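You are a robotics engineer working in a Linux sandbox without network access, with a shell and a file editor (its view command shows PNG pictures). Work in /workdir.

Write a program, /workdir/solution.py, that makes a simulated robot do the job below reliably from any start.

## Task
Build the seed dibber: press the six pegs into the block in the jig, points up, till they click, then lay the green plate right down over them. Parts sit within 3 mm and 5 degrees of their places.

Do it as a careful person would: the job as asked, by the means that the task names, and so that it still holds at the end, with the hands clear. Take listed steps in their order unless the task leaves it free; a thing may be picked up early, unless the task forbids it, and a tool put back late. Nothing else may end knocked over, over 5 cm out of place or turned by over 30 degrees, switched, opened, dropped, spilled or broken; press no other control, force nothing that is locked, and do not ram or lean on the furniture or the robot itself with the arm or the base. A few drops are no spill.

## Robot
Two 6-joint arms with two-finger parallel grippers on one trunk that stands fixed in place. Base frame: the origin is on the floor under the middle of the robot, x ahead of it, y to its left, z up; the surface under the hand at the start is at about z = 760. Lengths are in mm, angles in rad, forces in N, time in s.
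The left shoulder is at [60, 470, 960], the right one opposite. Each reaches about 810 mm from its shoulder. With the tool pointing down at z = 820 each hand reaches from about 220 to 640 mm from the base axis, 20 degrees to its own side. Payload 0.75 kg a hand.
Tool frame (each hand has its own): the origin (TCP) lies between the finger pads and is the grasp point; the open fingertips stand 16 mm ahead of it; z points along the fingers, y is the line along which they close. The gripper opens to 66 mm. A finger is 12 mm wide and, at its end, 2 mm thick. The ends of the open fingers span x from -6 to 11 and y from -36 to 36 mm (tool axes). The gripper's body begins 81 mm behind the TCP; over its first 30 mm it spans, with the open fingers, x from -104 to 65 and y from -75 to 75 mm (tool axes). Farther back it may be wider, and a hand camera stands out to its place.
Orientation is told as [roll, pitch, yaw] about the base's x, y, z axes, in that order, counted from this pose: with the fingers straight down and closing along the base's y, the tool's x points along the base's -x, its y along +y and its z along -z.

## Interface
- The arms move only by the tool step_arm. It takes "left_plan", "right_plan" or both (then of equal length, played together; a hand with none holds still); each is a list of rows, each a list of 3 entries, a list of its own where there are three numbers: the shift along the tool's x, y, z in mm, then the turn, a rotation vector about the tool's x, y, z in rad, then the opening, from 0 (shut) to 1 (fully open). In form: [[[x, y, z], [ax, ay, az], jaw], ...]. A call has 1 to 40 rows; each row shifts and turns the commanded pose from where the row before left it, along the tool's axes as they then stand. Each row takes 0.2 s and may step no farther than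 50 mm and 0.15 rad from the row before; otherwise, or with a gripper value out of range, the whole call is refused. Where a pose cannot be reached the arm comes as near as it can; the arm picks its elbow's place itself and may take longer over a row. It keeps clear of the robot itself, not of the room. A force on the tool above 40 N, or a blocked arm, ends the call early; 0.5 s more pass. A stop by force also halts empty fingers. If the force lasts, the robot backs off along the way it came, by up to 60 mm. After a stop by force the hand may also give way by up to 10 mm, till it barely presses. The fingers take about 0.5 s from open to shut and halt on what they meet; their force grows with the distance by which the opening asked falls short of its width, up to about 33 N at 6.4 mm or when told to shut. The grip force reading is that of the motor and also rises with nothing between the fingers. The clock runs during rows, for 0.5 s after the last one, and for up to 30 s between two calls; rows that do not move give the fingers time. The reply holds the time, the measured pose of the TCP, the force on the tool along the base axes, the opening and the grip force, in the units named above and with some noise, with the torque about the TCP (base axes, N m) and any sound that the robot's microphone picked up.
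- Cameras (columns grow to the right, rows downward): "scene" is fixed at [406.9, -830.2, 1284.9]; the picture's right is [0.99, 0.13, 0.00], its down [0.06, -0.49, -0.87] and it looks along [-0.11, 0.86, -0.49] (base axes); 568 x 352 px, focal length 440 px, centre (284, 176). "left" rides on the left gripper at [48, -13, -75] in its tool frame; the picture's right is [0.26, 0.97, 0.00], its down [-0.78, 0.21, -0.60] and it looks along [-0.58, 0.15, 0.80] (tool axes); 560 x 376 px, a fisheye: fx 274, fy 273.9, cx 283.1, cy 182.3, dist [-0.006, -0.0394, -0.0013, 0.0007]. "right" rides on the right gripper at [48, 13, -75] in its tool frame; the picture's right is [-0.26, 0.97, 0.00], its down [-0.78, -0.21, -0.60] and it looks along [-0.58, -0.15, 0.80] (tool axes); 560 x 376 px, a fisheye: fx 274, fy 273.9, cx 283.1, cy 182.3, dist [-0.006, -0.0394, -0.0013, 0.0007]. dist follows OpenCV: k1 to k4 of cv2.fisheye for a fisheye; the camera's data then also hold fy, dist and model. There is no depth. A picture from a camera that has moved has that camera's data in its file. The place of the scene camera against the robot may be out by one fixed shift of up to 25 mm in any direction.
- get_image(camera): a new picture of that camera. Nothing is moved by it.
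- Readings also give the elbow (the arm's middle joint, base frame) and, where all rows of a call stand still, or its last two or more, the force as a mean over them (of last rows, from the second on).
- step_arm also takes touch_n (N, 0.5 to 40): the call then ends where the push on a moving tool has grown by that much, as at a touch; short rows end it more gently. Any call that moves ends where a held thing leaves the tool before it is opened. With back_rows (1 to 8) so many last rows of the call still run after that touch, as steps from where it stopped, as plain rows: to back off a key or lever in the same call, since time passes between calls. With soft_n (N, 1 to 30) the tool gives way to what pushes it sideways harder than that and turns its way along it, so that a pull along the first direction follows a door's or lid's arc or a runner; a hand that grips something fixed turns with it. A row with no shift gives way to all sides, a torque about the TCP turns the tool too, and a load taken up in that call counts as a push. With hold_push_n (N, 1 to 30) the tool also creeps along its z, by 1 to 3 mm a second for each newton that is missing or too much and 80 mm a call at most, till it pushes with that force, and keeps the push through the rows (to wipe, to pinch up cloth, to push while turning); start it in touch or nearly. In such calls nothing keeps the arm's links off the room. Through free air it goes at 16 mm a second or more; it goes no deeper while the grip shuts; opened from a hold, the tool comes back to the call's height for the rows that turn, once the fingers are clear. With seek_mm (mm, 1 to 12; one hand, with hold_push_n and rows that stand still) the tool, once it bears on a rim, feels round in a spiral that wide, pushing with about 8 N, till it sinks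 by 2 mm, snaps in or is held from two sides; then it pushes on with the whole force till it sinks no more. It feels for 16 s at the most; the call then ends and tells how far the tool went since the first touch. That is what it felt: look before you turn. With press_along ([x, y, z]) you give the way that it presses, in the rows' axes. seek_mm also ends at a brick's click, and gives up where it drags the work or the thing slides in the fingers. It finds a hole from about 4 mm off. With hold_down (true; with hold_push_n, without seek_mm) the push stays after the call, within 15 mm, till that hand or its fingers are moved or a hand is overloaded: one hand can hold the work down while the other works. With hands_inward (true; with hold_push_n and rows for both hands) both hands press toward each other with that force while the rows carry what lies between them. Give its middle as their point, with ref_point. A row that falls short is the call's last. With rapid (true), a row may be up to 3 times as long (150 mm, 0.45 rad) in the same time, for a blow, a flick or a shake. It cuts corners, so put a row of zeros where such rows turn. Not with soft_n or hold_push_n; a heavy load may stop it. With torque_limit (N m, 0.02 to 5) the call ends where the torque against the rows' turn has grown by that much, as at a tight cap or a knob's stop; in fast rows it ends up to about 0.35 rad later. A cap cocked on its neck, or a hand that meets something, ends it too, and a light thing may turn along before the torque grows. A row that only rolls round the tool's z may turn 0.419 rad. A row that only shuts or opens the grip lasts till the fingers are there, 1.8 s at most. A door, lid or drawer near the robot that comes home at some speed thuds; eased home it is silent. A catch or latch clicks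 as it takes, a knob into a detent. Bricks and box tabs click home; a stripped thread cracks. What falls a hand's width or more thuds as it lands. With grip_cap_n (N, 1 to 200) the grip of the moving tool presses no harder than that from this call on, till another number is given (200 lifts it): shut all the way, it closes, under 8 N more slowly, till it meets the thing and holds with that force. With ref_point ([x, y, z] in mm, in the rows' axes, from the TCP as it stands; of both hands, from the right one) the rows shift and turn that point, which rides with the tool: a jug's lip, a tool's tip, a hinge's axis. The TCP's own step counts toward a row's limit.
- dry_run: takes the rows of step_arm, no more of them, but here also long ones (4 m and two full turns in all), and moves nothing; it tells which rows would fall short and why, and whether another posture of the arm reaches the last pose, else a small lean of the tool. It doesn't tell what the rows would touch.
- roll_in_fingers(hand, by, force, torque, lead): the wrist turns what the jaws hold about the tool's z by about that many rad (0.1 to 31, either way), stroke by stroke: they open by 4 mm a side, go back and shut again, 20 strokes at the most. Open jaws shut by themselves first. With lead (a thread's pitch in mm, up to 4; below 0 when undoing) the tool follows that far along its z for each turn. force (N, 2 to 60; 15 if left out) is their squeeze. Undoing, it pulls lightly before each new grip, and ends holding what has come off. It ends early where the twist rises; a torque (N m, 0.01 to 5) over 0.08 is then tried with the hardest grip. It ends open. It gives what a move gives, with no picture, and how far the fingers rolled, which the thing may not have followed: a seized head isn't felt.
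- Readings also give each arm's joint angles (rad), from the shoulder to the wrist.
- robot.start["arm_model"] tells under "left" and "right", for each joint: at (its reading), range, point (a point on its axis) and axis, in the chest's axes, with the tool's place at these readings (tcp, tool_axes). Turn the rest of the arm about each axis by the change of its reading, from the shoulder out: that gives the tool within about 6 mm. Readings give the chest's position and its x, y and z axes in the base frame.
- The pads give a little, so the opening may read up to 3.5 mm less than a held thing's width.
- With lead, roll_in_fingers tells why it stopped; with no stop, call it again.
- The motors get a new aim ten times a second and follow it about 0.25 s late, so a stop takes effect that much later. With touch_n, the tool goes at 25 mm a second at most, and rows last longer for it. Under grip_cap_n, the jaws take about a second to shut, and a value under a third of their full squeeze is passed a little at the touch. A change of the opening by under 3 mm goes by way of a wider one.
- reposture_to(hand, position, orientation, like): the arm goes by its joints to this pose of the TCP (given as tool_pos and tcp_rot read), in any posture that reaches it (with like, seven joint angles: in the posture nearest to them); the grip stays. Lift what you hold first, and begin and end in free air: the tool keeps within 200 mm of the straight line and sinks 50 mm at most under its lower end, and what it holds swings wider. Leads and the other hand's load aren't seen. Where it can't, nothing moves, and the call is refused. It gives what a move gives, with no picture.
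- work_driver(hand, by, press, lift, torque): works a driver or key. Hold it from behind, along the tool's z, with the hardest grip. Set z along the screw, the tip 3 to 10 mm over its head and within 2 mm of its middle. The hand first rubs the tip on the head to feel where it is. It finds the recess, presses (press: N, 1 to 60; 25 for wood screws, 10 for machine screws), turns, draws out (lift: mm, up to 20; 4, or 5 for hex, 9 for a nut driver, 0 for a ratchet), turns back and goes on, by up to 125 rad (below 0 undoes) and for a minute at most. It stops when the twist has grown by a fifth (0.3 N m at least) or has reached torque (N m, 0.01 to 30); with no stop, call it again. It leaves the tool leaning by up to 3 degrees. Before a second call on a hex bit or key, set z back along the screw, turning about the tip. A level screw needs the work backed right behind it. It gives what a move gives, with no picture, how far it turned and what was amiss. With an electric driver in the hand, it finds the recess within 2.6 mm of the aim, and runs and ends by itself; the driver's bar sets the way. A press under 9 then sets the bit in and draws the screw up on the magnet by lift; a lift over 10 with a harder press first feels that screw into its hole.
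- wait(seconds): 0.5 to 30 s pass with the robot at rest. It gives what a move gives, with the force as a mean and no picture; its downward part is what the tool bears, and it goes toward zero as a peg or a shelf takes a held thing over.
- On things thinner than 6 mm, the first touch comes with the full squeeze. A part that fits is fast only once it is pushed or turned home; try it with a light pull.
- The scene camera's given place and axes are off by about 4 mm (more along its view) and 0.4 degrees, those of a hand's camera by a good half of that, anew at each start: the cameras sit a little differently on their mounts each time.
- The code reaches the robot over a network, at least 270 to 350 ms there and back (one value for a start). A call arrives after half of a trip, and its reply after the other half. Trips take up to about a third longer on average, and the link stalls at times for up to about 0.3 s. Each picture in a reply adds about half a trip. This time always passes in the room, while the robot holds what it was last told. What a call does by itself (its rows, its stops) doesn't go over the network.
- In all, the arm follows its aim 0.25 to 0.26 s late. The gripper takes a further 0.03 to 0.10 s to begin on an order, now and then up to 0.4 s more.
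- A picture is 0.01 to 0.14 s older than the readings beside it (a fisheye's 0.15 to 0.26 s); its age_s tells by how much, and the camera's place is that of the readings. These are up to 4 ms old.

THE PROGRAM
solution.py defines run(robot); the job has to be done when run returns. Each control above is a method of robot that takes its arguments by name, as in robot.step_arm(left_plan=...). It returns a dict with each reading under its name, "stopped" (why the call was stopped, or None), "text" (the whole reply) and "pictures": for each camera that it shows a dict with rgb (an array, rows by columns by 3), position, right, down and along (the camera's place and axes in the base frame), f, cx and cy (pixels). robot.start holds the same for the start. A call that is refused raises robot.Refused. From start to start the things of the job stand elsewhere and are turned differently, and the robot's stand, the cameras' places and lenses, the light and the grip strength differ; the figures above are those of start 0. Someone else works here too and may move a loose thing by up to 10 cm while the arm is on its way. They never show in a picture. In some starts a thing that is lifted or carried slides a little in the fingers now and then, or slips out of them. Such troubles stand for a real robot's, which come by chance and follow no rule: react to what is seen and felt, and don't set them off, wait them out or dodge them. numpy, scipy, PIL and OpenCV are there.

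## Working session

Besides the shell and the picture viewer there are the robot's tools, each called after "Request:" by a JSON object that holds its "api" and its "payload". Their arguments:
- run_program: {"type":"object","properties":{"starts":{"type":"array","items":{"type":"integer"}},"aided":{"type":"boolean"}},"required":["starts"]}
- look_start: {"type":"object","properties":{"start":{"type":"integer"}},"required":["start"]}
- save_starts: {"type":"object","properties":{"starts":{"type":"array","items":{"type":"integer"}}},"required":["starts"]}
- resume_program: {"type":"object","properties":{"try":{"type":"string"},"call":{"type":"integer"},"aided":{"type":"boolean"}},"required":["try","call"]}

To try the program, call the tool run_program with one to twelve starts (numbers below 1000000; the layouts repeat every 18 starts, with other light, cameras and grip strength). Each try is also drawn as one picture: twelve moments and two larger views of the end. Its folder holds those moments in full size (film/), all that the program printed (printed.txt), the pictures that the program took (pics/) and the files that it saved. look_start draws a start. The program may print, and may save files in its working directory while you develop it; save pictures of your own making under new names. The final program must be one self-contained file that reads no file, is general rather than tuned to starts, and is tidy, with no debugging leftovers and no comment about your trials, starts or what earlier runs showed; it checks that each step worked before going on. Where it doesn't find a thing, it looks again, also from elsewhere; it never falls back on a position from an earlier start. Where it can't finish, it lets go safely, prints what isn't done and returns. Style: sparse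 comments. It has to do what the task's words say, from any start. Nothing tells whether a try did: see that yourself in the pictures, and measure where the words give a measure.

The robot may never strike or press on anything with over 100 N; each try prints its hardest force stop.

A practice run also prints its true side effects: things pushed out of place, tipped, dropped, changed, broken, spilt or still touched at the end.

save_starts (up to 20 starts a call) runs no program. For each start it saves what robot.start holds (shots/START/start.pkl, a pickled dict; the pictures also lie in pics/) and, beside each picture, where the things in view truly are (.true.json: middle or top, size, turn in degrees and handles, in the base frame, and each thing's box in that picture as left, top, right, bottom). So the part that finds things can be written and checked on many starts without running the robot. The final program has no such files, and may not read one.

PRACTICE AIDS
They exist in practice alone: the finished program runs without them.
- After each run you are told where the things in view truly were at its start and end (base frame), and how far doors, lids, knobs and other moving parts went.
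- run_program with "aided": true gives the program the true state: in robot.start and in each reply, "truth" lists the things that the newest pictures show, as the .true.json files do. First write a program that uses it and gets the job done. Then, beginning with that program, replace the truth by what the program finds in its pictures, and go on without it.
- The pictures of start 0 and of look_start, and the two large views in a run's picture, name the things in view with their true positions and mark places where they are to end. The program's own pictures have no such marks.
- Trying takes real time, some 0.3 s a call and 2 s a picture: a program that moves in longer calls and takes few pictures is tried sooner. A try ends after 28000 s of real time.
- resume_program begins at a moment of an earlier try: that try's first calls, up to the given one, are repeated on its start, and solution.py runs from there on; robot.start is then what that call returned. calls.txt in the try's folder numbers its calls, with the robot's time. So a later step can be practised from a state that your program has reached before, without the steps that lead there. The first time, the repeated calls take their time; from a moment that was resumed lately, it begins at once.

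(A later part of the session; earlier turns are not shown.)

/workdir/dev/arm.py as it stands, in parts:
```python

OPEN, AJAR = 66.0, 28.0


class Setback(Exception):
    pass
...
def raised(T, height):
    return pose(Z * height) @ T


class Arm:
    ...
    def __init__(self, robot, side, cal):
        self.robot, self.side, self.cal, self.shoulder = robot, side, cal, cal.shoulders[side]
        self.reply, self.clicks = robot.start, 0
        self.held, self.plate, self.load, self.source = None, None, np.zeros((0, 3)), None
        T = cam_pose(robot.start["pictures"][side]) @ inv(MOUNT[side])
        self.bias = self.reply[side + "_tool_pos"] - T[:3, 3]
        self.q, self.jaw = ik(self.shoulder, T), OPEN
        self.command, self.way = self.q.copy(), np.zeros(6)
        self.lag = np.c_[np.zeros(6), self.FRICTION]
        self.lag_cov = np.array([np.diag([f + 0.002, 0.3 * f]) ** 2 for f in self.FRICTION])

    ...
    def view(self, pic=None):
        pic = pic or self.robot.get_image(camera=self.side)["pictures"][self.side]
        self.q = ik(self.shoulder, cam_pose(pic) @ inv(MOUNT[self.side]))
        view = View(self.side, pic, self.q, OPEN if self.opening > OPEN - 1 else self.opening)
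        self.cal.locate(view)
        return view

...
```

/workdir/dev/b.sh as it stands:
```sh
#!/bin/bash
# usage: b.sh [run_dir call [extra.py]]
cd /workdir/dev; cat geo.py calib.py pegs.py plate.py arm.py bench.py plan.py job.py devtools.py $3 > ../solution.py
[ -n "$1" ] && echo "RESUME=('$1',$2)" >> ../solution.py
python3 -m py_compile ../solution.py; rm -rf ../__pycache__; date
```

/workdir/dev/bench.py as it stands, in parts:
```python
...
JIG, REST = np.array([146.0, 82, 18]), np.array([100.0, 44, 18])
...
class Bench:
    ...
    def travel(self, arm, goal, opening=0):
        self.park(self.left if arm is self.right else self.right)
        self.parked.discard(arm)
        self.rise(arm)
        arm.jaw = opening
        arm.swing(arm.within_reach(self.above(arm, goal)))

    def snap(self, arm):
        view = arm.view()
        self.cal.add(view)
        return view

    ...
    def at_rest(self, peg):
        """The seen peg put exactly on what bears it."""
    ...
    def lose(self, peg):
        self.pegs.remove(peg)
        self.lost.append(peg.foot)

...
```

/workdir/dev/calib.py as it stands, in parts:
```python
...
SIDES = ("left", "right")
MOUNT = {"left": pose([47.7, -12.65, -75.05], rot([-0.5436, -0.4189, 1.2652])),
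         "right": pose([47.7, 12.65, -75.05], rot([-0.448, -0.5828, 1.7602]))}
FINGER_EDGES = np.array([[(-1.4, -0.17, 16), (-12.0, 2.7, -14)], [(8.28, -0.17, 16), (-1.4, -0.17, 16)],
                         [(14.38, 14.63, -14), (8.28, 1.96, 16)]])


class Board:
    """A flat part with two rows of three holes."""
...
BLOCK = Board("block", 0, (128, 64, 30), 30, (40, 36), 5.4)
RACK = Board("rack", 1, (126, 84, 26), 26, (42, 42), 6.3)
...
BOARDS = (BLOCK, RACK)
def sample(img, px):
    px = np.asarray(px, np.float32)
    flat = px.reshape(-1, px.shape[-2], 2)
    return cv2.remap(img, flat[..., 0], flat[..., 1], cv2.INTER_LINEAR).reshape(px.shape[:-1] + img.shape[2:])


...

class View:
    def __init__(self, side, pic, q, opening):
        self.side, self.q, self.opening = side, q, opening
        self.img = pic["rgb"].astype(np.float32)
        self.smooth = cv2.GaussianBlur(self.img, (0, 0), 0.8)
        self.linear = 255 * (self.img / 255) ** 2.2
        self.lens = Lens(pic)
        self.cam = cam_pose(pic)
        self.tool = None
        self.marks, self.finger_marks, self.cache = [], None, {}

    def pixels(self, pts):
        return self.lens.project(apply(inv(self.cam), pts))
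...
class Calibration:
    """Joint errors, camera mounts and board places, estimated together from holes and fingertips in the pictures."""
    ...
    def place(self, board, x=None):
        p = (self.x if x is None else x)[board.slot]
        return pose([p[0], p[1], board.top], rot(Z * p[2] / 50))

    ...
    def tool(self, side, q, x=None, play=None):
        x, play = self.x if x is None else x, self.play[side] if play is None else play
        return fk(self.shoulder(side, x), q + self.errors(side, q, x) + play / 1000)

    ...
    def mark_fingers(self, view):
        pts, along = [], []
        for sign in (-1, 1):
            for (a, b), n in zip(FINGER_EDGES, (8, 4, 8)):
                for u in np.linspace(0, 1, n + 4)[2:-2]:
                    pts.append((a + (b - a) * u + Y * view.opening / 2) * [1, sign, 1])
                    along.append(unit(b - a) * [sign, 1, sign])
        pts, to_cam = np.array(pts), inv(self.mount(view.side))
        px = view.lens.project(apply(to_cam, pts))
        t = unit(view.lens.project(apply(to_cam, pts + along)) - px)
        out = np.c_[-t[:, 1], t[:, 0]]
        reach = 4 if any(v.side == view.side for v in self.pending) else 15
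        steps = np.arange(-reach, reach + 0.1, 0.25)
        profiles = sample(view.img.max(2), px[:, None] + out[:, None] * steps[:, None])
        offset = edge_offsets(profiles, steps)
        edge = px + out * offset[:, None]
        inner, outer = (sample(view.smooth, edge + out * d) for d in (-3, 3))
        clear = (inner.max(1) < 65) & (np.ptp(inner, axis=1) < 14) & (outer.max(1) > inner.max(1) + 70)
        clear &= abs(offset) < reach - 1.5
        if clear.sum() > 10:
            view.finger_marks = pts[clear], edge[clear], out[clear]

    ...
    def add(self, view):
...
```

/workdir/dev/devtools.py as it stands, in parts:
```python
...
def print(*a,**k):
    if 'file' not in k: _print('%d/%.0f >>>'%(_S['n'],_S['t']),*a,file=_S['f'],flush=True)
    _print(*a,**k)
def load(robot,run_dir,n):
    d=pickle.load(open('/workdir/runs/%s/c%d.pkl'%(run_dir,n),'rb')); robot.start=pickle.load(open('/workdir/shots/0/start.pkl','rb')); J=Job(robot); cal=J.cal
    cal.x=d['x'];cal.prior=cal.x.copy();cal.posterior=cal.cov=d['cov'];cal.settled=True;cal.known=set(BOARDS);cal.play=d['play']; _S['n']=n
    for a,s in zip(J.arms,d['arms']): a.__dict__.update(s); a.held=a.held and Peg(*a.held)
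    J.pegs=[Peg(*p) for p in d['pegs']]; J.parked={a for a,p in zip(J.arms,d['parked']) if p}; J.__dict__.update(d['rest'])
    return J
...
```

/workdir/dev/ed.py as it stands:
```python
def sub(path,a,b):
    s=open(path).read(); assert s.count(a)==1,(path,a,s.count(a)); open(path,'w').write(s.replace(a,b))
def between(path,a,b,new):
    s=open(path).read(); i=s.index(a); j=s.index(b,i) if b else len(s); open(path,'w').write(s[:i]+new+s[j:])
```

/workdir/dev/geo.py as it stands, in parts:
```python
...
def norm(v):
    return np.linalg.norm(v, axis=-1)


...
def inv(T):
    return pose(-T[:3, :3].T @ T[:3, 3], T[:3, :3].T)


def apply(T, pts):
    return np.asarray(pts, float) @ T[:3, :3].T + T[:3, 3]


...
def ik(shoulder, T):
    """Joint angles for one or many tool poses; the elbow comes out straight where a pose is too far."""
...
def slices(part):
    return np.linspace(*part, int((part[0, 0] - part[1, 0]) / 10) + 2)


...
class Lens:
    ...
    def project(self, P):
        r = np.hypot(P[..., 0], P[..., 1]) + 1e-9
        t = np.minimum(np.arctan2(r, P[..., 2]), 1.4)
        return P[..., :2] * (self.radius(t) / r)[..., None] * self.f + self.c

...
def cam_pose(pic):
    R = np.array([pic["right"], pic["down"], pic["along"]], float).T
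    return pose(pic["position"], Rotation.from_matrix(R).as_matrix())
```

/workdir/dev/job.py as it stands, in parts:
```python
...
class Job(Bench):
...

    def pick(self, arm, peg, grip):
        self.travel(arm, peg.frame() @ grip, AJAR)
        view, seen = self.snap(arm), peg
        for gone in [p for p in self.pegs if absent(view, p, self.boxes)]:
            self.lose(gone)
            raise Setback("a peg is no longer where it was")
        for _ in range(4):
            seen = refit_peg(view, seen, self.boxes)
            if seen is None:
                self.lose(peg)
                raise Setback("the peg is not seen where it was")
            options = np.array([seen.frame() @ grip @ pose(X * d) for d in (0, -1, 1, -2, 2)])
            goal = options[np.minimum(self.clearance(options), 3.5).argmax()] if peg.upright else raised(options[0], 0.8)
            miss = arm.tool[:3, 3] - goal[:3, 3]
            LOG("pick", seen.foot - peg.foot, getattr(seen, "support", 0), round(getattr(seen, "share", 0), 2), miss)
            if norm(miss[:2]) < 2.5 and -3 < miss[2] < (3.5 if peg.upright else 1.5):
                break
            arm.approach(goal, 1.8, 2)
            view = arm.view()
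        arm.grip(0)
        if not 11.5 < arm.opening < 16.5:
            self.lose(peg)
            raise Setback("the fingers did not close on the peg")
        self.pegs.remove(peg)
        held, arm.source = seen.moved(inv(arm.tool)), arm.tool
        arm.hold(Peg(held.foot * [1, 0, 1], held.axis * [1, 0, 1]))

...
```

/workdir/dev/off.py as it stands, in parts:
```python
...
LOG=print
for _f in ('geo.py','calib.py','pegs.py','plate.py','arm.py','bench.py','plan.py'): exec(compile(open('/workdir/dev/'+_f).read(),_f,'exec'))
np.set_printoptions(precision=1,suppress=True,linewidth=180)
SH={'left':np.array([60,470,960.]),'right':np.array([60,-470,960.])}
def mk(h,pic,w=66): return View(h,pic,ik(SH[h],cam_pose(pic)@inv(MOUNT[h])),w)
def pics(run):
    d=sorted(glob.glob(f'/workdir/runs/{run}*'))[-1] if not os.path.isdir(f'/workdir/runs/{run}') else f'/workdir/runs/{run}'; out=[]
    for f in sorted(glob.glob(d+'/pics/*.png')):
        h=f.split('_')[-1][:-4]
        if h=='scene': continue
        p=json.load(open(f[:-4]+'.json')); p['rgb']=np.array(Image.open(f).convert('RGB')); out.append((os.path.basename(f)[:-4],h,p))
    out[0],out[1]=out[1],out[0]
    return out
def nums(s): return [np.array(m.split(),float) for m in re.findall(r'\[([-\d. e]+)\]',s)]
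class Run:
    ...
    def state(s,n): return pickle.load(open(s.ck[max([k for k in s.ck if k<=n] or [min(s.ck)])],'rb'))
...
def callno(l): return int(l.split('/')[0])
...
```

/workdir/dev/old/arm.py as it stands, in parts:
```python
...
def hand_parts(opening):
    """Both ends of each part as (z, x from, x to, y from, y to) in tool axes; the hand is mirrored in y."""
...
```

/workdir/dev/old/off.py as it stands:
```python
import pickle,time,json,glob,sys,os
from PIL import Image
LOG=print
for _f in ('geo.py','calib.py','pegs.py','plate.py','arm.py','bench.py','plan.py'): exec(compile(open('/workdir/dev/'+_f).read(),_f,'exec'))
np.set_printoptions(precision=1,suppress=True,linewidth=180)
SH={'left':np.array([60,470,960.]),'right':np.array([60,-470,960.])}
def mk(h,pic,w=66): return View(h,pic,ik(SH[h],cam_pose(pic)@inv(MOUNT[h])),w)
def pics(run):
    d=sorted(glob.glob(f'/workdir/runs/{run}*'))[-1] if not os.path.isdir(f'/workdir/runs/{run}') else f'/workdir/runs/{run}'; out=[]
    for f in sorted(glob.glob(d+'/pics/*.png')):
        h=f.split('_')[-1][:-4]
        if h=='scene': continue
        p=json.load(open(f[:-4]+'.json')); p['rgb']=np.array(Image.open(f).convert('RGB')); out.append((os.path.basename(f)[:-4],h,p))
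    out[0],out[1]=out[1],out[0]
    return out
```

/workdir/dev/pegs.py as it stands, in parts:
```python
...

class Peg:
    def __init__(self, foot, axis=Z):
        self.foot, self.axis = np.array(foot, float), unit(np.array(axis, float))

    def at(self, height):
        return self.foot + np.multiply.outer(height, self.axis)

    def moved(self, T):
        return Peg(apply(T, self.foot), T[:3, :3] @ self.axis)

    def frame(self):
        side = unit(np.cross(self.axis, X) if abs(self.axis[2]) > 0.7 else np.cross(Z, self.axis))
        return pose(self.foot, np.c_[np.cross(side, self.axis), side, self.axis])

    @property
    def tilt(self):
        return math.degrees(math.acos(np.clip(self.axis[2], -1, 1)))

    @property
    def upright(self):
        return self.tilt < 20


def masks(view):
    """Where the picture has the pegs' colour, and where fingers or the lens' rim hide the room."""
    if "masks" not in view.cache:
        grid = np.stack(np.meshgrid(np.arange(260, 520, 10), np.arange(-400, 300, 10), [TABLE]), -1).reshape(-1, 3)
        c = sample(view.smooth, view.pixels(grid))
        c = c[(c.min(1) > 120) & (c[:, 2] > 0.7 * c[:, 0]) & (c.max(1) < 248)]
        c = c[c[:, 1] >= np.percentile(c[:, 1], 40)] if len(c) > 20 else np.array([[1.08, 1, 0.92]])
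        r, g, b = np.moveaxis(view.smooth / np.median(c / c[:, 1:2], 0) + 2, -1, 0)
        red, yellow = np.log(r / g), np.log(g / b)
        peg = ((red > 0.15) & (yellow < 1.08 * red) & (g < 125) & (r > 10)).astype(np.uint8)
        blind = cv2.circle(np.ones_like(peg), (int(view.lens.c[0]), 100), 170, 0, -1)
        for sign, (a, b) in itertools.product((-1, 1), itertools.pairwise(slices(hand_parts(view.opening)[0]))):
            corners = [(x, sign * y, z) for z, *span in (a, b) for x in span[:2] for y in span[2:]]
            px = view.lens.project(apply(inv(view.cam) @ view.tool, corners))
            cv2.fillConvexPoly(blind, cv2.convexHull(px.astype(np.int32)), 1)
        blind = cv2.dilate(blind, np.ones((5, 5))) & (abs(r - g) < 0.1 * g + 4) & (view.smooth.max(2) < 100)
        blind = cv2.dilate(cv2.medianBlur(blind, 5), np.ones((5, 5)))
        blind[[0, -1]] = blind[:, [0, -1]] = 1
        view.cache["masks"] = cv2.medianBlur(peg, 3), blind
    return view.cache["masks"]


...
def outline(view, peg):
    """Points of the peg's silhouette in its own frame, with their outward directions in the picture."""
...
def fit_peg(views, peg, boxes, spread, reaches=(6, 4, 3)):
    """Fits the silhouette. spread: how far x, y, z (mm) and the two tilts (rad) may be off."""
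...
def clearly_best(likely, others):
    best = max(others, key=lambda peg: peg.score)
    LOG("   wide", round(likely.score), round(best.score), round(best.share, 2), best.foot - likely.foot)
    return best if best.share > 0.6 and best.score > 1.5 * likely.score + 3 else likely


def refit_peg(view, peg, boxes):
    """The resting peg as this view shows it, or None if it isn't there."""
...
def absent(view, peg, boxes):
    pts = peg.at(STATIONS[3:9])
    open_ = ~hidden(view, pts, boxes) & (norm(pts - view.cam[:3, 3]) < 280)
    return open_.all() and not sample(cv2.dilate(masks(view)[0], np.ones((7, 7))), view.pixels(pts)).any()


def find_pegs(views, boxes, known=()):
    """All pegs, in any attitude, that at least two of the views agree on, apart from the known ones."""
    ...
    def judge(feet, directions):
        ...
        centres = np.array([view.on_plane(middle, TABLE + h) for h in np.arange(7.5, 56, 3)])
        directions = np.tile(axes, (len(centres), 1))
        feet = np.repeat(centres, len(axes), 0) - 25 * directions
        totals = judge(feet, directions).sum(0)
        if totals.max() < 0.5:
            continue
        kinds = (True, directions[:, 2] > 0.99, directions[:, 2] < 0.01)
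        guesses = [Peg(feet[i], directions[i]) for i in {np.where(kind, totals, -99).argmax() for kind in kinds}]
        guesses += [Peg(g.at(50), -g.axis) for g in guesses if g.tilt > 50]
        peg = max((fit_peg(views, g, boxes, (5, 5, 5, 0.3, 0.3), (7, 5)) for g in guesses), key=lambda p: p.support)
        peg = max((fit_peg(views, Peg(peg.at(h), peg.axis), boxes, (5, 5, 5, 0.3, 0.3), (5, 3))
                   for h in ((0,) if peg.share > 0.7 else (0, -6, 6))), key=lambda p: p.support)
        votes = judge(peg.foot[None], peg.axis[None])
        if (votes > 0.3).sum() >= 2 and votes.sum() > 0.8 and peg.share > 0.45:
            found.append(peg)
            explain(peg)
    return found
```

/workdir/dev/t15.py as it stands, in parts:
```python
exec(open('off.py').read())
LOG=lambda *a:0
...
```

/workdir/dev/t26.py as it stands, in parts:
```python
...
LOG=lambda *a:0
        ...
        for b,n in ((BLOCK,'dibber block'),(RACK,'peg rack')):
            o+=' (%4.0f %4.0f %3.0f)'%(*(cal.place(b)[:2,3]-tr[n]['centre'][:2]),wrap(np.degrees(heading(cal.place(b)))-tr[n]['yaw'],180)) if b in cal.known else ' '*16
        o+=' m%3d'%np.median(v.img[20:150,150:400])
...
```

```bash
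cd /workdir/dev; export OMP_NUM_THREADS=1; rm -f /tmp/sv_*.pkl; (python3 t15.py '023_start2*' ; python3 t15.py '017_start[2356]') > /tmp/p_before1.txt & python3 t15.py '018_*' > /tmp/p_before2.txt; wait
cat > e7.py <<'E'
exec(open('ed.py').read())
sub('calib.py','''(8.28, 1.96, 16)]])
''','''(8.28, 1.96, 16)]])
FINGER_GREY = np.array([35.2, 33, 30.9])
OPEN, AJAR = 66.0, 28.0
''')
sub('arm.py','''OPEN, AJAR = 66.0, 28.0


''','')
sub('calib.py','''class View:
    def __init__(self, side, pic, q, opening):
        self.side, self.q, self.opening = side, q, opening
        self.img = pic["rgb"].astype(np.float32)
''','''def finger_area(lens, shape, mount, opening):
    area = np.zeros(shape[:2], np.uint8)
    for sign, ends in itertools.product((-1, 1), itertools.pairwise(slices(hand_parts(opening)[0]))):
        corners = [(x, sign * y, z) for z, *span in ends for x in span[:2] for y in span[2:]]
        cv2.fillConvexPoly(area, cv2.convexHull(lens.project(apply(inv(mount), corners)).astype(np.int32)), 1)
    return area


def colour_gains(side, pic):
    """Factors that undo a camera's colour cast and brightness, going by the grey of its open fingers."""
    img = cv2.blur(pic["rgb"].astype(np.float32), (3, 3))
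    area = finger_area(Lens(pic), img.shape, MOUNT[side], OPEN) & (img.max(2) < 110)
    grey = img[(cv2.erode(area, np.ones((7, 7))) > 0) & (img[..., 1] > 15)].mean(0)
    return FINGER_GREY / grey * (grey[1] / FINGER_GREY[1]) ** 0.3


class View:
    def __init__(self, side, pic, q, opening, gains):
        self.side, self.q, self.opening, self.white = side, q, opening, 248 * gains
        self.img = (pic["rgb"] * gains).astype(np.float32)
''')
sub('calib.py','(inner.max(1) < 65) & (np.ptp(inner, axis=1) < 14)','(inner.max(1) < 72) & (np.ptp(inner, axis=1) < 16)')
sub('pegs.py','(c.max(1) < 248)','(c < view.white).all(1)')
between('pegs.py','        for sign, (a, b) in itertools.product((-1, 1)','        blind = cv2.dilate(blind, np.ones((5, 5))) &','''        blind |= finger_area(view.lens, peg.shape, inv(view.tool) @ view.cam, view.opening)
''')
sub('arm.py','''        self.reply, self.clicks = robot.start, 0
''','''        self.reply, self.clicks, self.gains = robot.start, 0, colour_gains(side, robot.start["pictures"][side])
''')
sub('arm.py','else self.opening)','else self.opening, self.gains)')
sub('off.py','''def mk(h,pic,w=66): return View(h,pic,ik(SH[h],cam_pose(pic)@inv(MOUNT[h])),w)''','''GAINS={}
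def setgains(d):
    for h in SIDES:
        p=json.load(open(f'{d}/pics/000_{h}.json')); p['rgb']=np.array(Image.open(f'{d}/pics/000_{h}.png').convert('RGB')); GAINS[h]=colour_gains(h,p)
def mk(h,pic,w=66): return View(h,pic,ik(SH[h],cam_pose(pic)@inv(MOUNT[h])),w,GAINS[h])''')
sub('off.py','''    out[0],out[1]=out[1],out[0]''','''    out[0],out[1]=out[1],out[0]; setgains(d)''')
sub('off.py','''        s.ck={''','''        setgains(D); s.ck={''')
sub('t26.py','tr={};','setgains(f"/workdir/shots/{s}"); tr={};')
sub('t26.py',"-tr[n]['yaw'],180)","-tr[n]['yaw']-90*(b is RACK),180)")
E
cat ed.py; python3 e7.py; sed -n 30,48p pegs.py
rm -f /tmp/sv_*.pkl; (python3 t15.py '023_start2*' ; python3 t15.py '017_start[2356]') > /tmp/p_after1.txt & python3 t15.py '018_*' > /tmp/p_after2.txt; wait
paste -d'\n' <(cat /tmp/p_before[12].txt) <(cat /tmp/p_after[12].txt)
```

```text
def sub(path,a,b):
    s=open(path).read(); assert s.count(a)==1,(path,a,s.count(a)); open(path,'w').write(s.replace(a,b))
def between(path,a,b,new):
    s=open(path).read(); i=s.index(a); j=s.index(b,i) if b else len(s); open(path,'w').write(s[:i]+new+s[j:])
        return self.tilt < 20


def masks(view):
    """Where the picture has the pegs' colour, and where fingers or the lens' rim hide the room."""
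    if "masks" not in view.cache:
        grid = np.stack(np.meshgrid(np.arange(260, 520, 10), np.arange(-400, 300, 10), [TABLE]), -1).reshape(-1, 3)
        c = sample(view.smooth, view.pixels(grid))
        c = c[(c.min(1) > 120) & (c[:, 2] > 0.7 * c[:, 0]) & (c < view.white).all(1)]
        c = c[c[:, 1] >= np.percentile(c[:, 1], 40)] if len(c) > 20 else np.array([[1.08, 1, 0.92]])
        r, g, b = np.moveaxis(view.smooth / np.median(c / c[:, 1:2], 0) + 2, -1, 0)
        red, yellow = np.log(r / g), np.log(g / b)
        peg = ((red > 0.15) & (yellow < 1.08 * red) & (g < 125) & (r > 10)).astype(np.uint8)
        blind = cv2.circle(np.ones_like(peg), (int(view.lens.c[0]), 100), 170, 0, -1)
        blind |= finger_area(view.lens, peg.shape, inv(view.tool) @ view.cam, view.opening)
        blind = cv2.dilate(blind, np.ones((5, 5))) & (abs(r - g) < 0.1 * g + 4) & (view.smooth.max(2) < 100)
        blind = cv2.dilate(cv2.medianBlur(blind, 5), np.ones((5, 5)))
        blind[[0, -1]] = blind[:, [0, -1]] = 1
        view.cache["masks"] = cv2.medianBlur(peg, 3), blind
023_start21 7.0 760/0:275,0.99 773/0:274,0.90 760/0:383,0.92 774/0:239,0.94 773/0:252,0.91 760/1:317,0.94
023_start21 6.7 760/0:276,1.00 773/0:267,0.89 760/0:382,0.92 774/0:238,0.94 773/0:244,0.91 760/1:317,0.94
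023_start23 7.8 760/0:200,0.99 760/0:343,0.93 760/0:294,0.97 767/90:440,0.83 760/0:368,0.93 774/0:219,0.89
023_start23 8.1 760/0:196,0.99 760/0:339,0.93 760/0:290,0.98 767/89:317,0.61 760/0:369,0.93 774/0:219,0.89
023_start24 9.6 773/1:223,0.83 760/0:281,0.79 773/0:181,0.73 773/0:210,0.85 768/90:367,0.83 760/0:273,0.85
023_start24 9.4 773/1:218,0.83 760/0:280,0.80 773/0:179,0.73 773/0:210,0.85 768/90:371,0.84 760/0:266,0.85
017_start2 6.3 760/1:191,0.99 760/0:246,0.87 760/0:253,0.98 774/0:247,0.86 773/0:272,0.89 760/0:228,0.87
017_start2 6.3 760/1:191,0.99 760/0:247,0.87 760/0:252,0.98 774/0:246,0.86 773/0:269,0.90 760/0:226,0.88
017_start3 6.8 760/0:245,1.00 774/0:267,0.90 760/0:400,0.91 774/0:227,0.90 774/0:226,0.86 760/0:313,0.93
017_start3 7.3 760/0:245,1.00 774/0:264,0.90 760/0:397,0.91 774/0:225,0.90 774/0:225,0.85 760/0:314,0.93
017_start5 8.9 760/0:196,0.98 760/0:345,0.95 760/0:294,0.98 767/90:416,0.83 760/1:361,0.93 774/0:232,0.93
017_start5 9.7 760/0:198,0.99 760/0:344,0.93 760/0:293,0.98 767/90:427,0.83 760/1:361,0.93 774/0:233,0.94
017_start6 10.1 768/90:310,0.64 760/0:279,0.77 773/0:206,0.84 773/0:222,0.95 773/0:200,0.86 760/0:303,0.89
017_start6 10.0 767/90:310,0.63 760/0:279,0.78 773/0:208,0.85 773/0:219,0.94 773/0:201,0.86 760/0:301,0.89
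018_start12 6.2 760/0:344,0.88 760/0:360,0.88 774/0:176,0.73 760/0:202,1.00 760/0:280,0.89 774/0:203,0.83
018_start12 5.7 760/0:344,0.87 760/0:359,0.88 774/0:181,0.74 760/0:202,1.00 760/0:282,0.88 774/0:205,0.83
018_start13 7.0 760/0:306,0.98 760/0:364,0.95 760/0:349,0.92 760/0:224,0.99 773/0:297,0.94 760/0:276,0.94
018_start13 7.6 760/0:302,0.98 760/0:364,0.95 760/0:345,0.92 760/0:223,0.99 773/0:283,0.94 760/0:271,0.93
018_start15 8.3 760/0:275,1.00 774/0:277,0.88 760/0:270,0.98 760/0:238,0.98 760/0:192,0.97 760/0:162,1.00
018_start15 8.7 760/0:275,1.00 774/0:280,0.89 760/0:271,0.98 760/0:238,0.98 760/0:193,0.97 760/0:163,1.00
018_start16 8.7 760/0:326,0.97 760/0:276,0.98 774/0:284,0.88 774/0:287,0.91 760/0:275,0.95 760/0:199,0.94
018_start16 8.9 760/0:326,0.97 760/0:276,0.98 774/0:283,0.88 774/0:286,0.91 760/0:276,0.95 760/0:199,0.94
018_start17 5.8 760/0:315,0.97 774/0:292,0.88 774/0:269,0.87 760/0:265,0.93 760/0:278,0.99 760/0:205,0.99
018_start17 6.3 760/0:316,0.97 774/0:290,0.88 774/0:270,0.87 760/0:265,0.93 760/0:278,0.99 760/0:205,0.99
018_start19 8.6 760/1:225,0.95 760/0:337,0.90 760/0:218,0.89 768/90:336,0.83 760/0:305,0.87 774/0:206,0.84
018_start19 9.1 760/1:242,0.95 760/0:348,0.89 760/0:222,0.88 767/90:350,0.84 760/0:313,0.87 774/0:219,0.83
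018_start7 6.1 760/0:232,0.92 774/0:284,0.92 774/0:273,0.93 760/0:403,0.98 760/0:346,0.94 760/0:258,0.98
018_start7 6.6 760/0:233,0.92 774/0:284,0.92 774/0:271,0.93 760/0:400,0.97 760/0:348,0.94 760/0:256,0.98
018_start8 6.9 760/0:311,0.85 760/0:261,0.99 774/0:206,0.79 760/0:229,0.77 773/0:229,0.86 760/0:157,0.96
018_start8 6.9 760/0:311,0.85 760/0:261,0.99 773/0:207,0.78 760/0:227,0.76 773/0:226,0.86 760/0:157,0.96
```

```bash
cd /workdir/dev; export OMP_NUM_THREADS=1; cat > t29.py <<'E'
exec(open('off.py').read())
LOG=lambda *a:0
for run in sum((runs(a) for a in sys.argv[1:]),[]):
    f='/tmp/sv_%s.pkl'%run
    if not os.path.exists(f):
        cal=Calibration(SH)
        for n,h,p in pics(run)[:14]: cal.add(mk(h,p))
        pickle.dump(([(v.tool,v.cam) for v in cal.pending],cal.x),open(f,'wb'))
    poses,x=pickle.load(open(f,'rb')); cal=Calibration(SH); cal.x=x; V=[]
    for (n,h,p),(a,b) in zip(pics(run)[:14],poses): v=mk(h,p); v.tool,v.cam=a,b; V.append(v)
    boxes=[(cal.place(b), b.size) for b in BOARDS] + [(raised(cal.place(BLOCK), -12), JIG)]
    t=time.time(); P=find_pegs(V,boxes); print(run,round(time.time()-t,1),len(P))
    for p in P:
        if p.tilt>20:
            print('   ',p.foot,p.axis*10,p.support,round(p.share,2))
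            for h in (-6,-3,0,3,6):
                q=fit_peg(V,Peg(p.at(h),p.axis),boxes,(5,5,5,.3,.3),(5,3)); r=fit_peg(V,Peg(p.at(48+h),-p.axis),boxes,(5,5,5,.3,.3),(5,3))
                print('        ',h,q.foot,q.axis*10,q.support,round(q.share,2),'  flip',r.foot,r.support,round(r.share,2))
E
python3 t29.py 023_start23 023_start32 023_start24 > /tmp/a.txt & python3 t29.py 017_start6 023_start37 017_start14 > /tmp/b.txt; wait; cat /tmp/a.txt /tmp/b.txt
```

```text
023_start23 7.2 6
    [395.4 -57.1 766.6] [ 0.1 10.   0.2] 317 0.61
         -6 [395.2 -57.9 766.6] [ 0.1 10.   0.2] 306 0.58   flip [395.7 -11.  767.3] 433 0.82
         -3 [395.3 -57.2 766.5] [ 0.1 10.   0.3] 326 0.63   flip [395.7 -11.  767.2] 433 0.82
         0 [395.3 -56.7 766.6] [ 0.1 10.   0.2] 323 0.63   flip [395.7 -11.  767.2] 438 0.83
         3 [395.5 -55.9 766.9] [-0.  10.   0.1] 293 0.59   flip [395.7 -10.9 767.2] 431 0.82
         6 [395.5 -55.2 766.8] [-0.  10.   0.1] 284 0.59   flip [395.7 -11.  767.1] 431 0.82
023_start32 6.6 6
    [391.1  82.2 767.7] [-2.4  9.7 -0.1] 350 0.9
         -6 [391.1  82.2 767.7] [-2.4  9.7 -0.1] 352 0.89   flip [380.6 125.6 767.3] 267 0.7
         -3 [391.1  82.2 767.7] [-2.4  9.7 -0.1] 351 0.89   flip [380.4 126.  767.3] 269 0.7
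         0 [391.1  82.2 767.7] [-2.4  9.7 -0.1] 351 0.9   flip [380.4 125.8 767.5] 273 0.71
         3 [391.1  82.2 767.7] [-2.4  9.7 -0.1] 359 0.92   flip [380.3 126.3 767.6] 281 0.72
         6 [391.   82.5 767.8] [-2.4  9.7 -0.1] 328 0.85   flip [379.2 128.  767.4] 247 0.63
023_start24 8.3 6
    [462.2 -36.2 767.6] [-3.   9.5  0. ] 371 0.84
         -6 [462.2 -36.2 767.6] [-3.   9.5  0. ] 362 0.82   flip [448.8   6.3 768.1] 255 0.58
         -3 [462.2 -36.2 767.6] [-3.   9.5  0. ] 364 0.83   flip [448.5   6.7 768.2] 261 0.59
         0 [462.2 -36.2 767.6] [-3.   9.5  0. ] 365 0.82   flip [448.5   7.5 767.4] 259 0.58
         3 [462.2 -36.1 767.6] [-3.   9.5  0. ] 367 0.83   flip [447.8   9.3 766.3] 232 0.52
         6 [462.2 -36.  767.6] [-3.   9.5  0. ] 345 0.79   flip [446.4  11.4 765.8] 231 0.51
017_start6 9.2 6
    [449.1   7.1 767.3] [ 3.1 -9.5  0. ] 310 0.63
         -6 [448.6   8.1 767.3] [ 3.1 -9.5 -0. ] 302 0.62   flip [462.8 -36.4 767.7] 428 0.88
         -3 [449.2   7.  767.3] [ 3.  -9.5  0. ] 321 0.65   flip [462.8 -36.4 767.7] 432 0.88
         0 [449.3   6.7 767.5] [ 3.1 -9.5 -0.1] 318 0.65   flip [462.8 -36.4 767.7] 432 0.88
         3 [449.4   6.2 767.5] [ 3.  -9.5 -0.1] 306 0.63   flip [462.8 -36.4 767.7] 430 0.88
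         6 [449.6   5.6 767.9] [ 3.  -9.5 -0.2] 286 0.59   flip [462.7 -36.5 767.6] 431 0.88
023_start37 5.5 6
    [327.9 104.3 767.5] [-5.9  8.1 -0.1] 387 0.9
         -6 [327.9 104.3 767.4] [-5.9  8.1 -0.1] 382 0.9   flip [301.3 140.6 767.1] 282 0.68
         -3 [327.9 104.3 767.5] [-5.9  8.1 -0.1] 387 0.9   flip [301.2 140.8 767.4] 281 0.68
         0 [327.9 104.3 767.4] [-5.9  8.1 -0.1] 385 0.9   flip [301.  141.  767.3] 296 0.71
         3 [327.9 104.3 767.5] [-5.9  8.1 -0.1] 386 0.9   flip [300.6 141.3 767.4] 292 0.68
         6 [327.7 104.5 767.6] [-5.9  8.1 -0.2] 368 0.86   flip [298.8 142.5 767.3] 254 0.59
017_start14 7.1 6
    [389.3  82.5 768. ] [-2.4  9.7 -0.1] 346 0.86
         -6 [389.2  82.5 768. ] [-2.4  9.7 -0.1] 344 0.86   flip [378.7 125.7 767.5] 240 0.62
         -3 [389.2  82.5 768. ] [-2.4  9.7 -0.1] 345 0.86   flip [378.5 126.  767.5] 244 0.62
         0 [389.2  82.5 767.9] [-2.4  9.7 -0.1] 345 0.86   flip [378.3 126.6 767.5] 243 0.61
         3 [389.2  82.5 768. ] [-2.4  9.7 -0.2] 343 0.86   flip [378.  126.9 767.6] 253 0.63
         6 [389.1  82.7 768.2] [-2.4  9.7 -0.2] 315 0.8   flip [376.6 129.1 767.4] 223 0.56
```

```bash
cd /workdir/dev; export OMP_NUM_THREADS=1; cat > e8.py <<'E'
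exec(open('ed.py').read())
sub('pegs.py','''class Peg:
''','''class Peg:
    support = share = score = 0

''')
sub('pegs.py','''    def frame(self):
        side''','''    def reversed(self):
        """The peg end for end, where it covers most of the same outline."""
        return Peg(self.at(46), -self.axis)

    def frame(self):
        side''')
between('pegs.py','        guesses += [Peg(g.at(50), -g.axis)','        votes = judge(peg.foot[None]','''        for reaches in ((7, 5), (5, 3)):
            guesses += [g.reversed() for g in guesses if g.tilt > 50]
            peg = max((fit_peg(views, g, boxes, (5, 5, 5, 0.3, 0.3), reaches) for g in guesses), key=lambda p: p.support)
            guesses = [Peg(peg.at(h), peg.axis) for h in ((0,) if peg.share > 0.7 else (0, -6, 6))]
''')
E
python3 e8.py; sed -i 's/^            for h in (-6,-3,0,3,6):/            for h in (-2,):/' t29.py; python3 t29.py 023_start23 023_start32 023_start24 017_start5 > /tmp/a.txt & python3 t29.py 017_start6 023_start37 017_start14 018_start19 > /tmp/b.txt; wait; cat /tmp/a.txt /tmp/b.txt; cat t20.py; grep -h " plan .* 90 ->" -A8 ../runs/023_start23/log.txt | cut -c1-200
```

```text
023_start23 8.5 6
    [395.7 -11.  767.3] [ -0.1 -10.   -0. ] 438 0.83
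         -2 [395.7 -11.  767.2] [ -0.1 -10.   -0. ] 435 0.82   flip [395.4 -56.5 766.6] 317 0.63
023_start32 7.8 6
    [391.1  82.2 767.7] [-2.4  9.7 -0.1] 350 0.9
         -2 [391.1  82.2 767.7] [-2.4  9.7 -0.1] 354 0.9   flip [380.4 125.9 767.4] 271 0.7
023_start24 11.2 6
    [462.2 -36.1 767.6] [-3.   9.5  0. ] 369 0.84
         -2 [462.2 -36.2 767.6] [-3.   9.5  0. ] 365 0.82   flip [448.5   6.9 768.1] 270 0.61
017_start5 10.5 6
    [395.9 -11.  767.4] [ -0.1 -10.   -0.1] 431 0.84
         -2 [395.9 -11.  767.3] [ -0.1 -10.   -0.1] 432 0.84   flip [395.5 -56.1 767.3] 311 0.62
017_start6 11.1 6
    [462.8 -36.5 767.6] [-2.9  9.6 -0.1] 436 0.88
         -2 [462.8 -36.4 767.7] [-3.   9.6 -0.1] 429 0.88   flip [449.3   6.7 767.4] 317 0.64
023_start37 6.5 6
    [327.9 104.3 767.5] [-5.9  8.1 -0.1] 386 0.9
         -2 [327.9 104.3 767.4] [-5.9  8.1 -0.1] 385 0.9   flip [301.1 140.8 767.4] 285 0.68
017_start14 8.8 6
    [389.3  82.5 768. ] [-2.4  9.7 -0.1] 346 0.86
         -2 [389.3  82.5 767.9] [-2.4  9.7 -0.1] 343 0.86   flip [378.4 126.2 767.7] 242 0.61
018_start19 10.2 6
    [328.5 104.5 767.5] [-5.9  8.1 -0. ] 350 0.84
         -2 [328.5 104.5 767.5] [-5.9  8.1 -0. ] 351 0.85   flip [302.  140.7 767.7] 255 0.62
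exec(open('off.py').read())
LOG=lambda *a:0
def close_view(view,mount):
    close = copy.copy(view); clear = np.zeros(view.img.shape[:2], np.uint8)
    close.cam, close.cache = mount, {"masks": (clear + 1, clear), "darkest": 10}
    return close
ims=[]
for r in runs(sys.argv[1]):
    R=Run(r); lean=None
    for i,l in enumerate(R.log):
        if ' plan ' in l: lean=float(l.split('lean ')[1].split()[0])
        if '  held ' in l and lean is not None:
            second=' plan ' not in R.log[i-1] and ' pick ' not in R.log[i-1]
            if not second and max(map(int,l.split()[-2:]))>26: continue
            v=R.view(callno(l),13.5); c=close_view(v,R.cal.mount(v.side))
            ax=attitude(0,math.radians(lean)).T@Z; ex=Peg(nums(l)[0],ax); t=time.time()
            b=max((fit_peg([c],Peg(ex.foot-v.tool[2,:3]*s,ex.axis),[],(2,.6,1.5,.003,.08),(12,6,3)) for s in (0,5,-5)),key=lambda p:p.support)
            res=[]
            for a in (-80,-60,-40,-20,0,20,40,60,80):
                axis=rot(Y*math.radians(a))@ex.axis
                for h in (22,12):
                    f=fit_peg([c],Peg(GRIP_POINT-h*axis,axis),[],(3,.6,3,.003,.15),(12,6,3)); res.append((f.support,a,h,f))
            res.sort(key=lambda x:-x[0]); f=res[0][3]
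            ang=lambda f: round(math.degrees(math.atan2(np.cross(ex.axis,f.axis)[1],ex.axis@f.axis)))
            print(r[:3],r[9:],callno(l),'2nd' if second else '1st',lean,'base',b.support,round(b.share,2),ang(b),'wide',f.support,round(f.share,2),ang(f),f.foot-ex.foot,[(x[0],ang(x[3])) for x in res[1:3]])
            if b.support<26: ims.append(np.vstack([overlay(c,b,[],75,2),overlay(c,f,[],75,2)]))
if ims: Image.fromarray(np.hstack(ims[:6])).save('/workdir/pics/m1.png')
62/134 plan 21.7 right [395.7 -11.  767.5] 90 -> [ 402.1 -150.6  778. ] ('block', 3) lean 60.0 direct 13.9 7.3 6.7
65/144 pick [0.7 3.  0.4] 72 0.94 [ 2.3 -2.8 79. ]
66/148 approach [-0.8 -0.6  0.7] [-1.1 -1.  -0.7]
67/148 pick [ 1.3  3.5 -0.3] 91 0.97 [-1.3 -1.1  1.2]
72/160    held [21.   0.  25.5] -> [ 1.4 -0.2 -0.5] [-0.  0.  0.] 72 72
73/163 approach [ 0.3 -0.6  0.2] [ 0.4 -0.5  0.2]
74/166 entered [1.  0.4 0.2] [-3.4, -5.3, 10.8] 0
75/168 press 4 [1.7 0.9 1.1] [ 0.   2.5 -6.2 -8.1  1.3  3.1] [-0.1 -2.1  3.1  2.4 -1.3 -6.8] [2.93, 5.6, 13.98] 2 13.6
76/170 press 7 [1.8 0.7 1.1] [-0.8 -0.  -3.1 -6.3 -2.1 -6.2] [-0.1 -4.5  6.4  6.4 -1.4 -9. ] [0.08, -0.15, 17.21] 2 13.6
```

```bash
cd /workdir/dev; export OMP_NUM_THREADS=1; cat > t30.py <<'E'
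exec(open('off.py').read())
LOG=lambda *a:0
for r in sum((runs(a) for a in sys.argv[1:]),[]):
    R=Run(r); ly=None
    for i,l in enumerate(R.log):
        if ' plan ' in l:
            ly=None
            if ' 90 ->' in l:
                P=[Peg(*p) for p in R.state(callno(l))['pegs']]; P=[p for p in P if norm(p.foot-nums(l)[0])<1]; ly=P[0] if P else None
        if ' pick ' in l and ly and callno(l) in R.m:
            v=R.view(callno(l),28); a=refit_peg(v,ly,R.boxes)
            if a is None: print(r,'none'); continue
            b=refit_peg(v,a.reversed(),R.boxes); c=b and refit_peg(v,b.reversed(),R.boxes)
            print(r,callno(l),'z%.0f'%v.tool[2,3],[p and (p.support,round(p.share,2),round(p.score)) for p in (a,b,c)])
E
python3 t30.py '017_*' '018_*' '019_*' '020_*' '023_*' 2>&1 | sed 's/np.float64//g'
```

```text
017_start14 176 z857 [(77, (1.0), 77), (41, (0.53), 22), (77, (1.0), 77)]
017_start14 179 z775 [(91, (1.0), 91), (40, (0.48), 19), (89, (0.99), 88)]
017_start5 65 z857 [(67, (0.87), 58), (46, (0.59), 27), (65, (0.84), 55)]
017_start5 75 z861 [(67, (0.87), 58), (43, (0.57), 24), (65, (0.84), 55)]
017_start5 77 z777 [(89, (0.94), 83), (42, (0.52), 22), (90, (0.94), 84)]
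018_start19 127 z865 [(76, (1.0), 76), (41, (0.55), 23), (74, (0.99), 73)]
018_start19 129 z778 [(39, (0.83), 32), (23, (0.47), 11), (39, (0.83), 32)]
018_start19 141 z850 [(78, (1.0), 78), (43, (0.55), 24), (78, (1.0), 78)]
018_start19 145 z861 [(37, (1.0), 37), (26, (0.65), 17), (37, (1.0), 37)]
018_start19 148 z779 [(36, (0.65), 24), (37, (0.6), 22), (35, (0.66), 23)]
019_start21 231 z855 [(35, (0.65), 23), (35, (0.6), 21), (36, (0.69), 25)]
019_start21 254 z862 [(33, (0.6), 20), (24, (0.39), 9), (33, (0.6), 20)]
019_start21 257 z808 [(29, (0.69), 20), (36, (0.77), 28), (29, (0.69), 20)]
019_start21 none
019_start21 271 z864 [(40, (0.71), 29), (34, (0.55), 19), (40, (0.71), 29)]
019_start21 273 z810 [(30, (0.61), 18), (36, (0.63), 23), (31, (0.61), 19)]
019_start21 275 z810 [(29, (0.62), 18), (36, (0.65), 24), (29, (0.62), 18)]
019_start21 300 z864 [(40, (0.74), 30), (21, (0.4), 8), (41, (0.79), 32)]
019_start21 303 z810 [(50, (0.88), 44), (23, (0.43), 10), (50, (0.88), 44)]
019_start21 315 z860 [(70, (0.9), 63), (34, (0.44), 15), (71, (0.91), 65)]
019_start21 326 z854 [(74, (0.95), 70), (42, (0.54), 23), (74, (0.95), 70)]
019_start21 329 z775 [(68, (0.91), 62), (21, (0.36), 8), (68, (0.91), 62)]
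019_start22 139 z865 [(28, (1.0), 28), (17, (0.57), 10), (28, (1.0), 28)]
019_start22 141 z779 [(45, (0.8), 36), (44, (0.7), 31), (45, (0.8), 36)]
019_start25 153 z850 [(75, (0.96), 72), (43, (0.54), 23), (75, (0.96), 72)]
019_start25 155 z777 [(93, (0.98), 91), (40, (0.45), 18), (93, (0.98), 91)]
019_start26 156 z859 [(66, (0.96), 63), (35, (0.5), 18), (65, (0.94), 61)]
019_start26 159 z776 [(80, (0.92), 74), (25, (0.32), 8), (80, (0.92), 74)]
019_start26 162 z777 [(79, (0.9), 71), (24, (0.3), 7), (79, (0.9), 71)]
019_start27 90 z857 [(78, (0.99), 77), (39, (0.51), 20), (77, (0.97), 75)]
019_start27 92 z779 [(89, (0.95), 84), (32, (0.38), 12), (89, (0.95), 84)]
019_start27 95 z776 [(92, (0.95), 87), (38, (0.43), 16), (92, (0.96), 88)]
019_start28 117 z855 [(73, (0.94), 68), (40, (0.53), 21), (75, (0.96), 72)]
019_start28 120 z779 [(63, (0.85), 54), (23, (0.32), 7), (63, (0.86), 54)]
019_start28 131 z860 [(72, (0.94), 67), (40, (0.52), 21), (71, (0.92), 65)]
019_start28 133 z777 [(84, (0.89), 75), (29, (0.34), 10), (85, (0.89), 76)]
019_start28 149 z866 [(75, (1.0), 75), (44, (0.59), 26), (75, (1.0), 75)]
019_start28 151 z776 [(69, (0.85), 59), (35, (0.43), 15), (73, (0.89), 65)]
019_start28 154 z778 [(57, (0.76), 43), (23, (0.34), 8), (58, (0.77), 45)]
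019_start28 166 z860 [(74, (0.95), 70), (37, (0.49), 18), (72, (0.94), 67)]
019_start28 168 z777 [(87, (0.92), 80), (31, (0.36), 11), (85, (0.9), 77)]
019_start28 184 z862 [(73, (0.99), 72), (43, (0.57), 25), (74, (0.99), 73)]
019_start28 187 z780 [(72, (0.91), 66), (36, (0.46), 17), (72, (0.91), 66)]
019_start28 199 z861 [(76, (0.99), 75), (41, (0.54), 22), (76, (0.99), 75)]
019_start28 201 z776 [(91, (0.97), 88), (39, (0.45), 17), (91, (0.97), 88)]
020_start29 144 z853 [(62, (0.98), 61), (25, (0.4), 10), (62, (0.98), 61)]
020_start29 146 z776 [(97, (1.0), 97), (42, (0.46), 19), (97, (1.0), 97)]
020_start30 147 z861 [(73, (0.94), 68), (40, (0.52), 21), (73, (0.94), 68)]
020_start30 149 z778 [(95, (0.99), 94), (41, (0.47), 19), (95, (0.99), 94)]
020_start33 132 z854 [(36, (1.0), 36), (24, (0.63), 15), (37, (1.0), 37)]
020_start33 135 z784 [(42, (0.74), 31), (39, (0.65), 25), (45, (0.8), 36)]
020_start33 138 z784 [(38, (0.7), 27), (39, (0.65), 25), (46, (0.78), 36)]
020_start33 141 z783 [(34, (0.56), 19), (38, (0.62), 24), (49, (0.8), 39)]
020_start34 173 z851 [(75, (0.99), 74), (41, (0.52), 21), (74, (0.97), 72)]
020_start34 176 z780 [(67, (0.84), 56), (34, (0.4), 14), (68, (0.86), 59)]
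020_start34 188 z861 [(69, (0.91), 63), (37, (0.48), 18), (69, (0.91), 63)]
020_start34 191 z777 [(79, (0.91), 72), (30, (0.41), 12), (77, (0.88), 67)]
023_start23 65 z856 [(72, (0.94), 67), (45, (0.6), 27), (72, (0.94), 67)]
023_start23 67 z778 [(91, (0.97), 88), (40, (0.53), 21), (92, (0.98), 90)]
023_start24 124 z861 [(77, (1.0), 77), (40, (0.52), 21), (76, (0.99), 75)]
023_start24 127 z781 [(93, (1.0), 93), (38, (0.42), 16), (93, (1.0), 93)]
023_start24 130 z776 [(95, (1.0), 95), (38, (0.4), 15), (95, (1.0), 95)]
023_start32 172 z858 [(71, (1.0), 71), (39, (0.56), 22), (72, (1.0), 72)]
023_start32 175 z777 [(89, (0.98), 87), (37, (0.44), 16), (88, (0.98), 86)]
023_start37 165 z858 [(72, (0.97), 70), (43, (0.56), 24), (70, (0.95), 66)]
023_start37 168 z780 [(61, (0.82), 50), (34, (0.41), 14), (60, (0.8), 48)]
023_start37 180 z850 [(77, (0.99), 76), (43, (0.54), 23), (78, (1.0), 78)]
023_start37 183 z776 [(71, (0.92), 65), (22, (0.39), 8), (71, (0.92), 65)]
```

```bash
cd /workdir/dev; export OMP_NUM_THREADS=1; cat > e9.py <<'E'
exec(open('ed.py').read())
between('job.py','    def pick(self, arm, peg, grip):','        for _ in range(4):','''    def confirm(self, view, peg):
        """Checks from above the peg that things are still as the plan has them."""
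        for gone in [p for p in self.pegs if absent(view, p, self.boxes)]:
            self.lose(gone)
            raise Setback("a peg is no longer where it was")
        if peg.tilt > 50:
            this, other = (refit_peg(view, p, self.boxes) or p for p in (peg, peg.reversed()))
            if clearly_best(this, [other]) is other:
                self.pegs[self.pegs.index(peg)] = self.at_rest(other)
                raise Setback("the peg lies the other way round")

    def pick(self, arm, peg, grip):
        self.travel(arm, peg.frame() @ grip, AJAR)
        view, seen = self.snap(arm), peg
        self.confirm(view, peg)
''')
E
python3 e9.py; ./b.sh
python3 t26.py 1000 1030 > /tmp/a.txt & python3 t26.py 1030 1060 > /tmp/b.txt; wait; cat /tmp/a.txt /tmp/b.txt | cut -c1-100 | egrep '^(1013|1015|1017|1035|1037|1042|1023|1054|1055|1028)| f.[0-9] .* f 0| f[ 1][0-9] '
cat > t31.py <<'E'
exec(open('off.py').read())
np.set_printoptions(precision=2)
rows={}
for s in sorted(map(int,os.listdir('/workdir/shots'))):
    st=pickle.load(open(f'/workdir/shots/{s}/start.pkl','rb')); setgains(f'/workdir/shots/{s}')
    for h in SIDES:
        v=mk(h,st['pictures'][h]); cal=Calibration(SH); cal.mark_fingers(v); G=GAINS[h]
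        pts,e,o=v.finger_marks; steps=np.arange(-5,5.1,.25); P=sample(v.img[...,1],e[:,None]+o[:,None]*steps[:,None])
        w=np.median((P[:,-1]-P[:,0])/np.gradient(P,axis=1).max(1)*.25)
        m=cv2.erode(finger_area(v.lens,v.img.shape,MOUNT[h],66)&(v.smooth.max(2)<90),np.ones((9,9)))>0
        n=np.mean(abs(v.img-v.smooth)[m])
        rows[f'{s}{h[0]}']=[G[1],G[0]/G[1],G[2]/G[1],w,n,len(pts),st['pictures'][h]['f']]
K=list(rows); A=np.array(list(rows.values()))
for i,n in enumerate('gain rg bg blur noise marks f'.split()):
    o=np.argsort(A[:,i]); print(n,'med %.2f'%np.median(A[:,i]),'low',' '.join('%s:%.2f'%(K[j],A[j,i]) for j in o[:5]),'high',' '.join('%s:%.2f'%(K[j],A[j,i]) for j in o[-6:]))
E
python3 t31.py; cat /tmp/a.txt /tmp/b.txt | grep -o '([^)]*)' | tr -d '()' | awk '{d=sqrt($1*$1+$2*$2); if(d>m)m=d} END{print "worst board error",m}'
```

```text
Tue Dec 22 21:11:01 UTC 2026
1013  | r65 f29 (  11   -6  -0) (  12   -6  -0) m192 | l05 f35 (   8    0   1) (   6    0   1) m166 
1015  | r60 f35 (  -5    9   3)                 m188 | l54 f31 (   5   -4   1) (   3   -4   1) m158 
1017  | r60 f36 (  -7    1   5)                 m201 | l46 f36 (   5   -2   0) (   4   -2   0) m139 
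1023  | r00 f39                                 m199 | l00 f39                                 m214 
1028  | r63 f32 (   2    8   2) (  -2    6   1) m198 | l33 f38 (   4    6   0) (   4    6  -0) m191 
1035  | r04 f37                 ( -17    9   5) m222 | l56 f38 (   9    3   1) (   5    2   1) m174 
1037  | r40 f29 (  -2    1   0)                 m180 | l04 f34 (  -2    1   0) (   6    6  -2) m178 
1042  | r60 f37 (   4   -9  -3)                 m187 | l04 f32 (   4   -9  -3) (  -0    2  -2) m195 
1054  | r56 f37 (   3   -1  -1) (   7   -0  -1) m197 | l06 f40 (   2    0  -2) (   8    2  -2) m164 
1055  | r54 f32 (  -2    2   0) (  -2    3   0) m190 | l04 f30 (  -1    2  -1) (   4    3  -1) m173 
gain med 1.00 low 1037l:0.80 1019l:0.84 1013l:0.84 1037r:0.86 1017r:0.86 high 1058l:1.20 1004r:1.20 14r:1.20 1011l:1.22 1031l:1.26 1008r:1.27
rg med 1.01 low 1054l:0.69 1042r:0.86 1015r:0.87 1011l:0.88 1054r:0.92 high 1049r:1.11 1050l:1.11 1006l:1.11 1057l:1.11 1006r:1.12 1034r:1.12
bg med 0.99 low 1050l:0.86 9l:0.88 1034r:0.88 1034l:0.89 1050r:0.89 high 1031l:1.09 1031r:1.09 1015r:1.12 3r:1.13 1011l:1.14 1054l:1.27
blur med 2.06 low 3r:1.37 1008r:1.43 1l:1.47 1002l:1.48 1059r:1.49 high 1012r:2.83 1032r:2.90 1046l:2.91 1038l:3.00 2l:3.04 1018r:3.09
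noise med 0.63 low 1013l:0.50 1018r:0.52 1032r:0.53 2l:0.53 1046l:0.53 high 1031l:0.77 1011l:0.77 1002l:0.77 1r:0.78 3r:0.79 1048r:0.81
marks med 35.00 low 1058r:25.00 5r:26.00 1049r:26.00 1041r:27.00 1044r:27.00 high 13l:40.00 1007l:40.00 1034r:40.00 1026l:40.00 1021l:40.00 1054l:40.00
f med 274.00 low 0l:274.00 0r:274.00 1l:274.00 1r:274.00 2l:274.00 high 1057l:274.00 1057r:274.00 1058l:274.00 1058r:274.00 1059l:274.00 1059r:274.00
worst board error 21.2132
```

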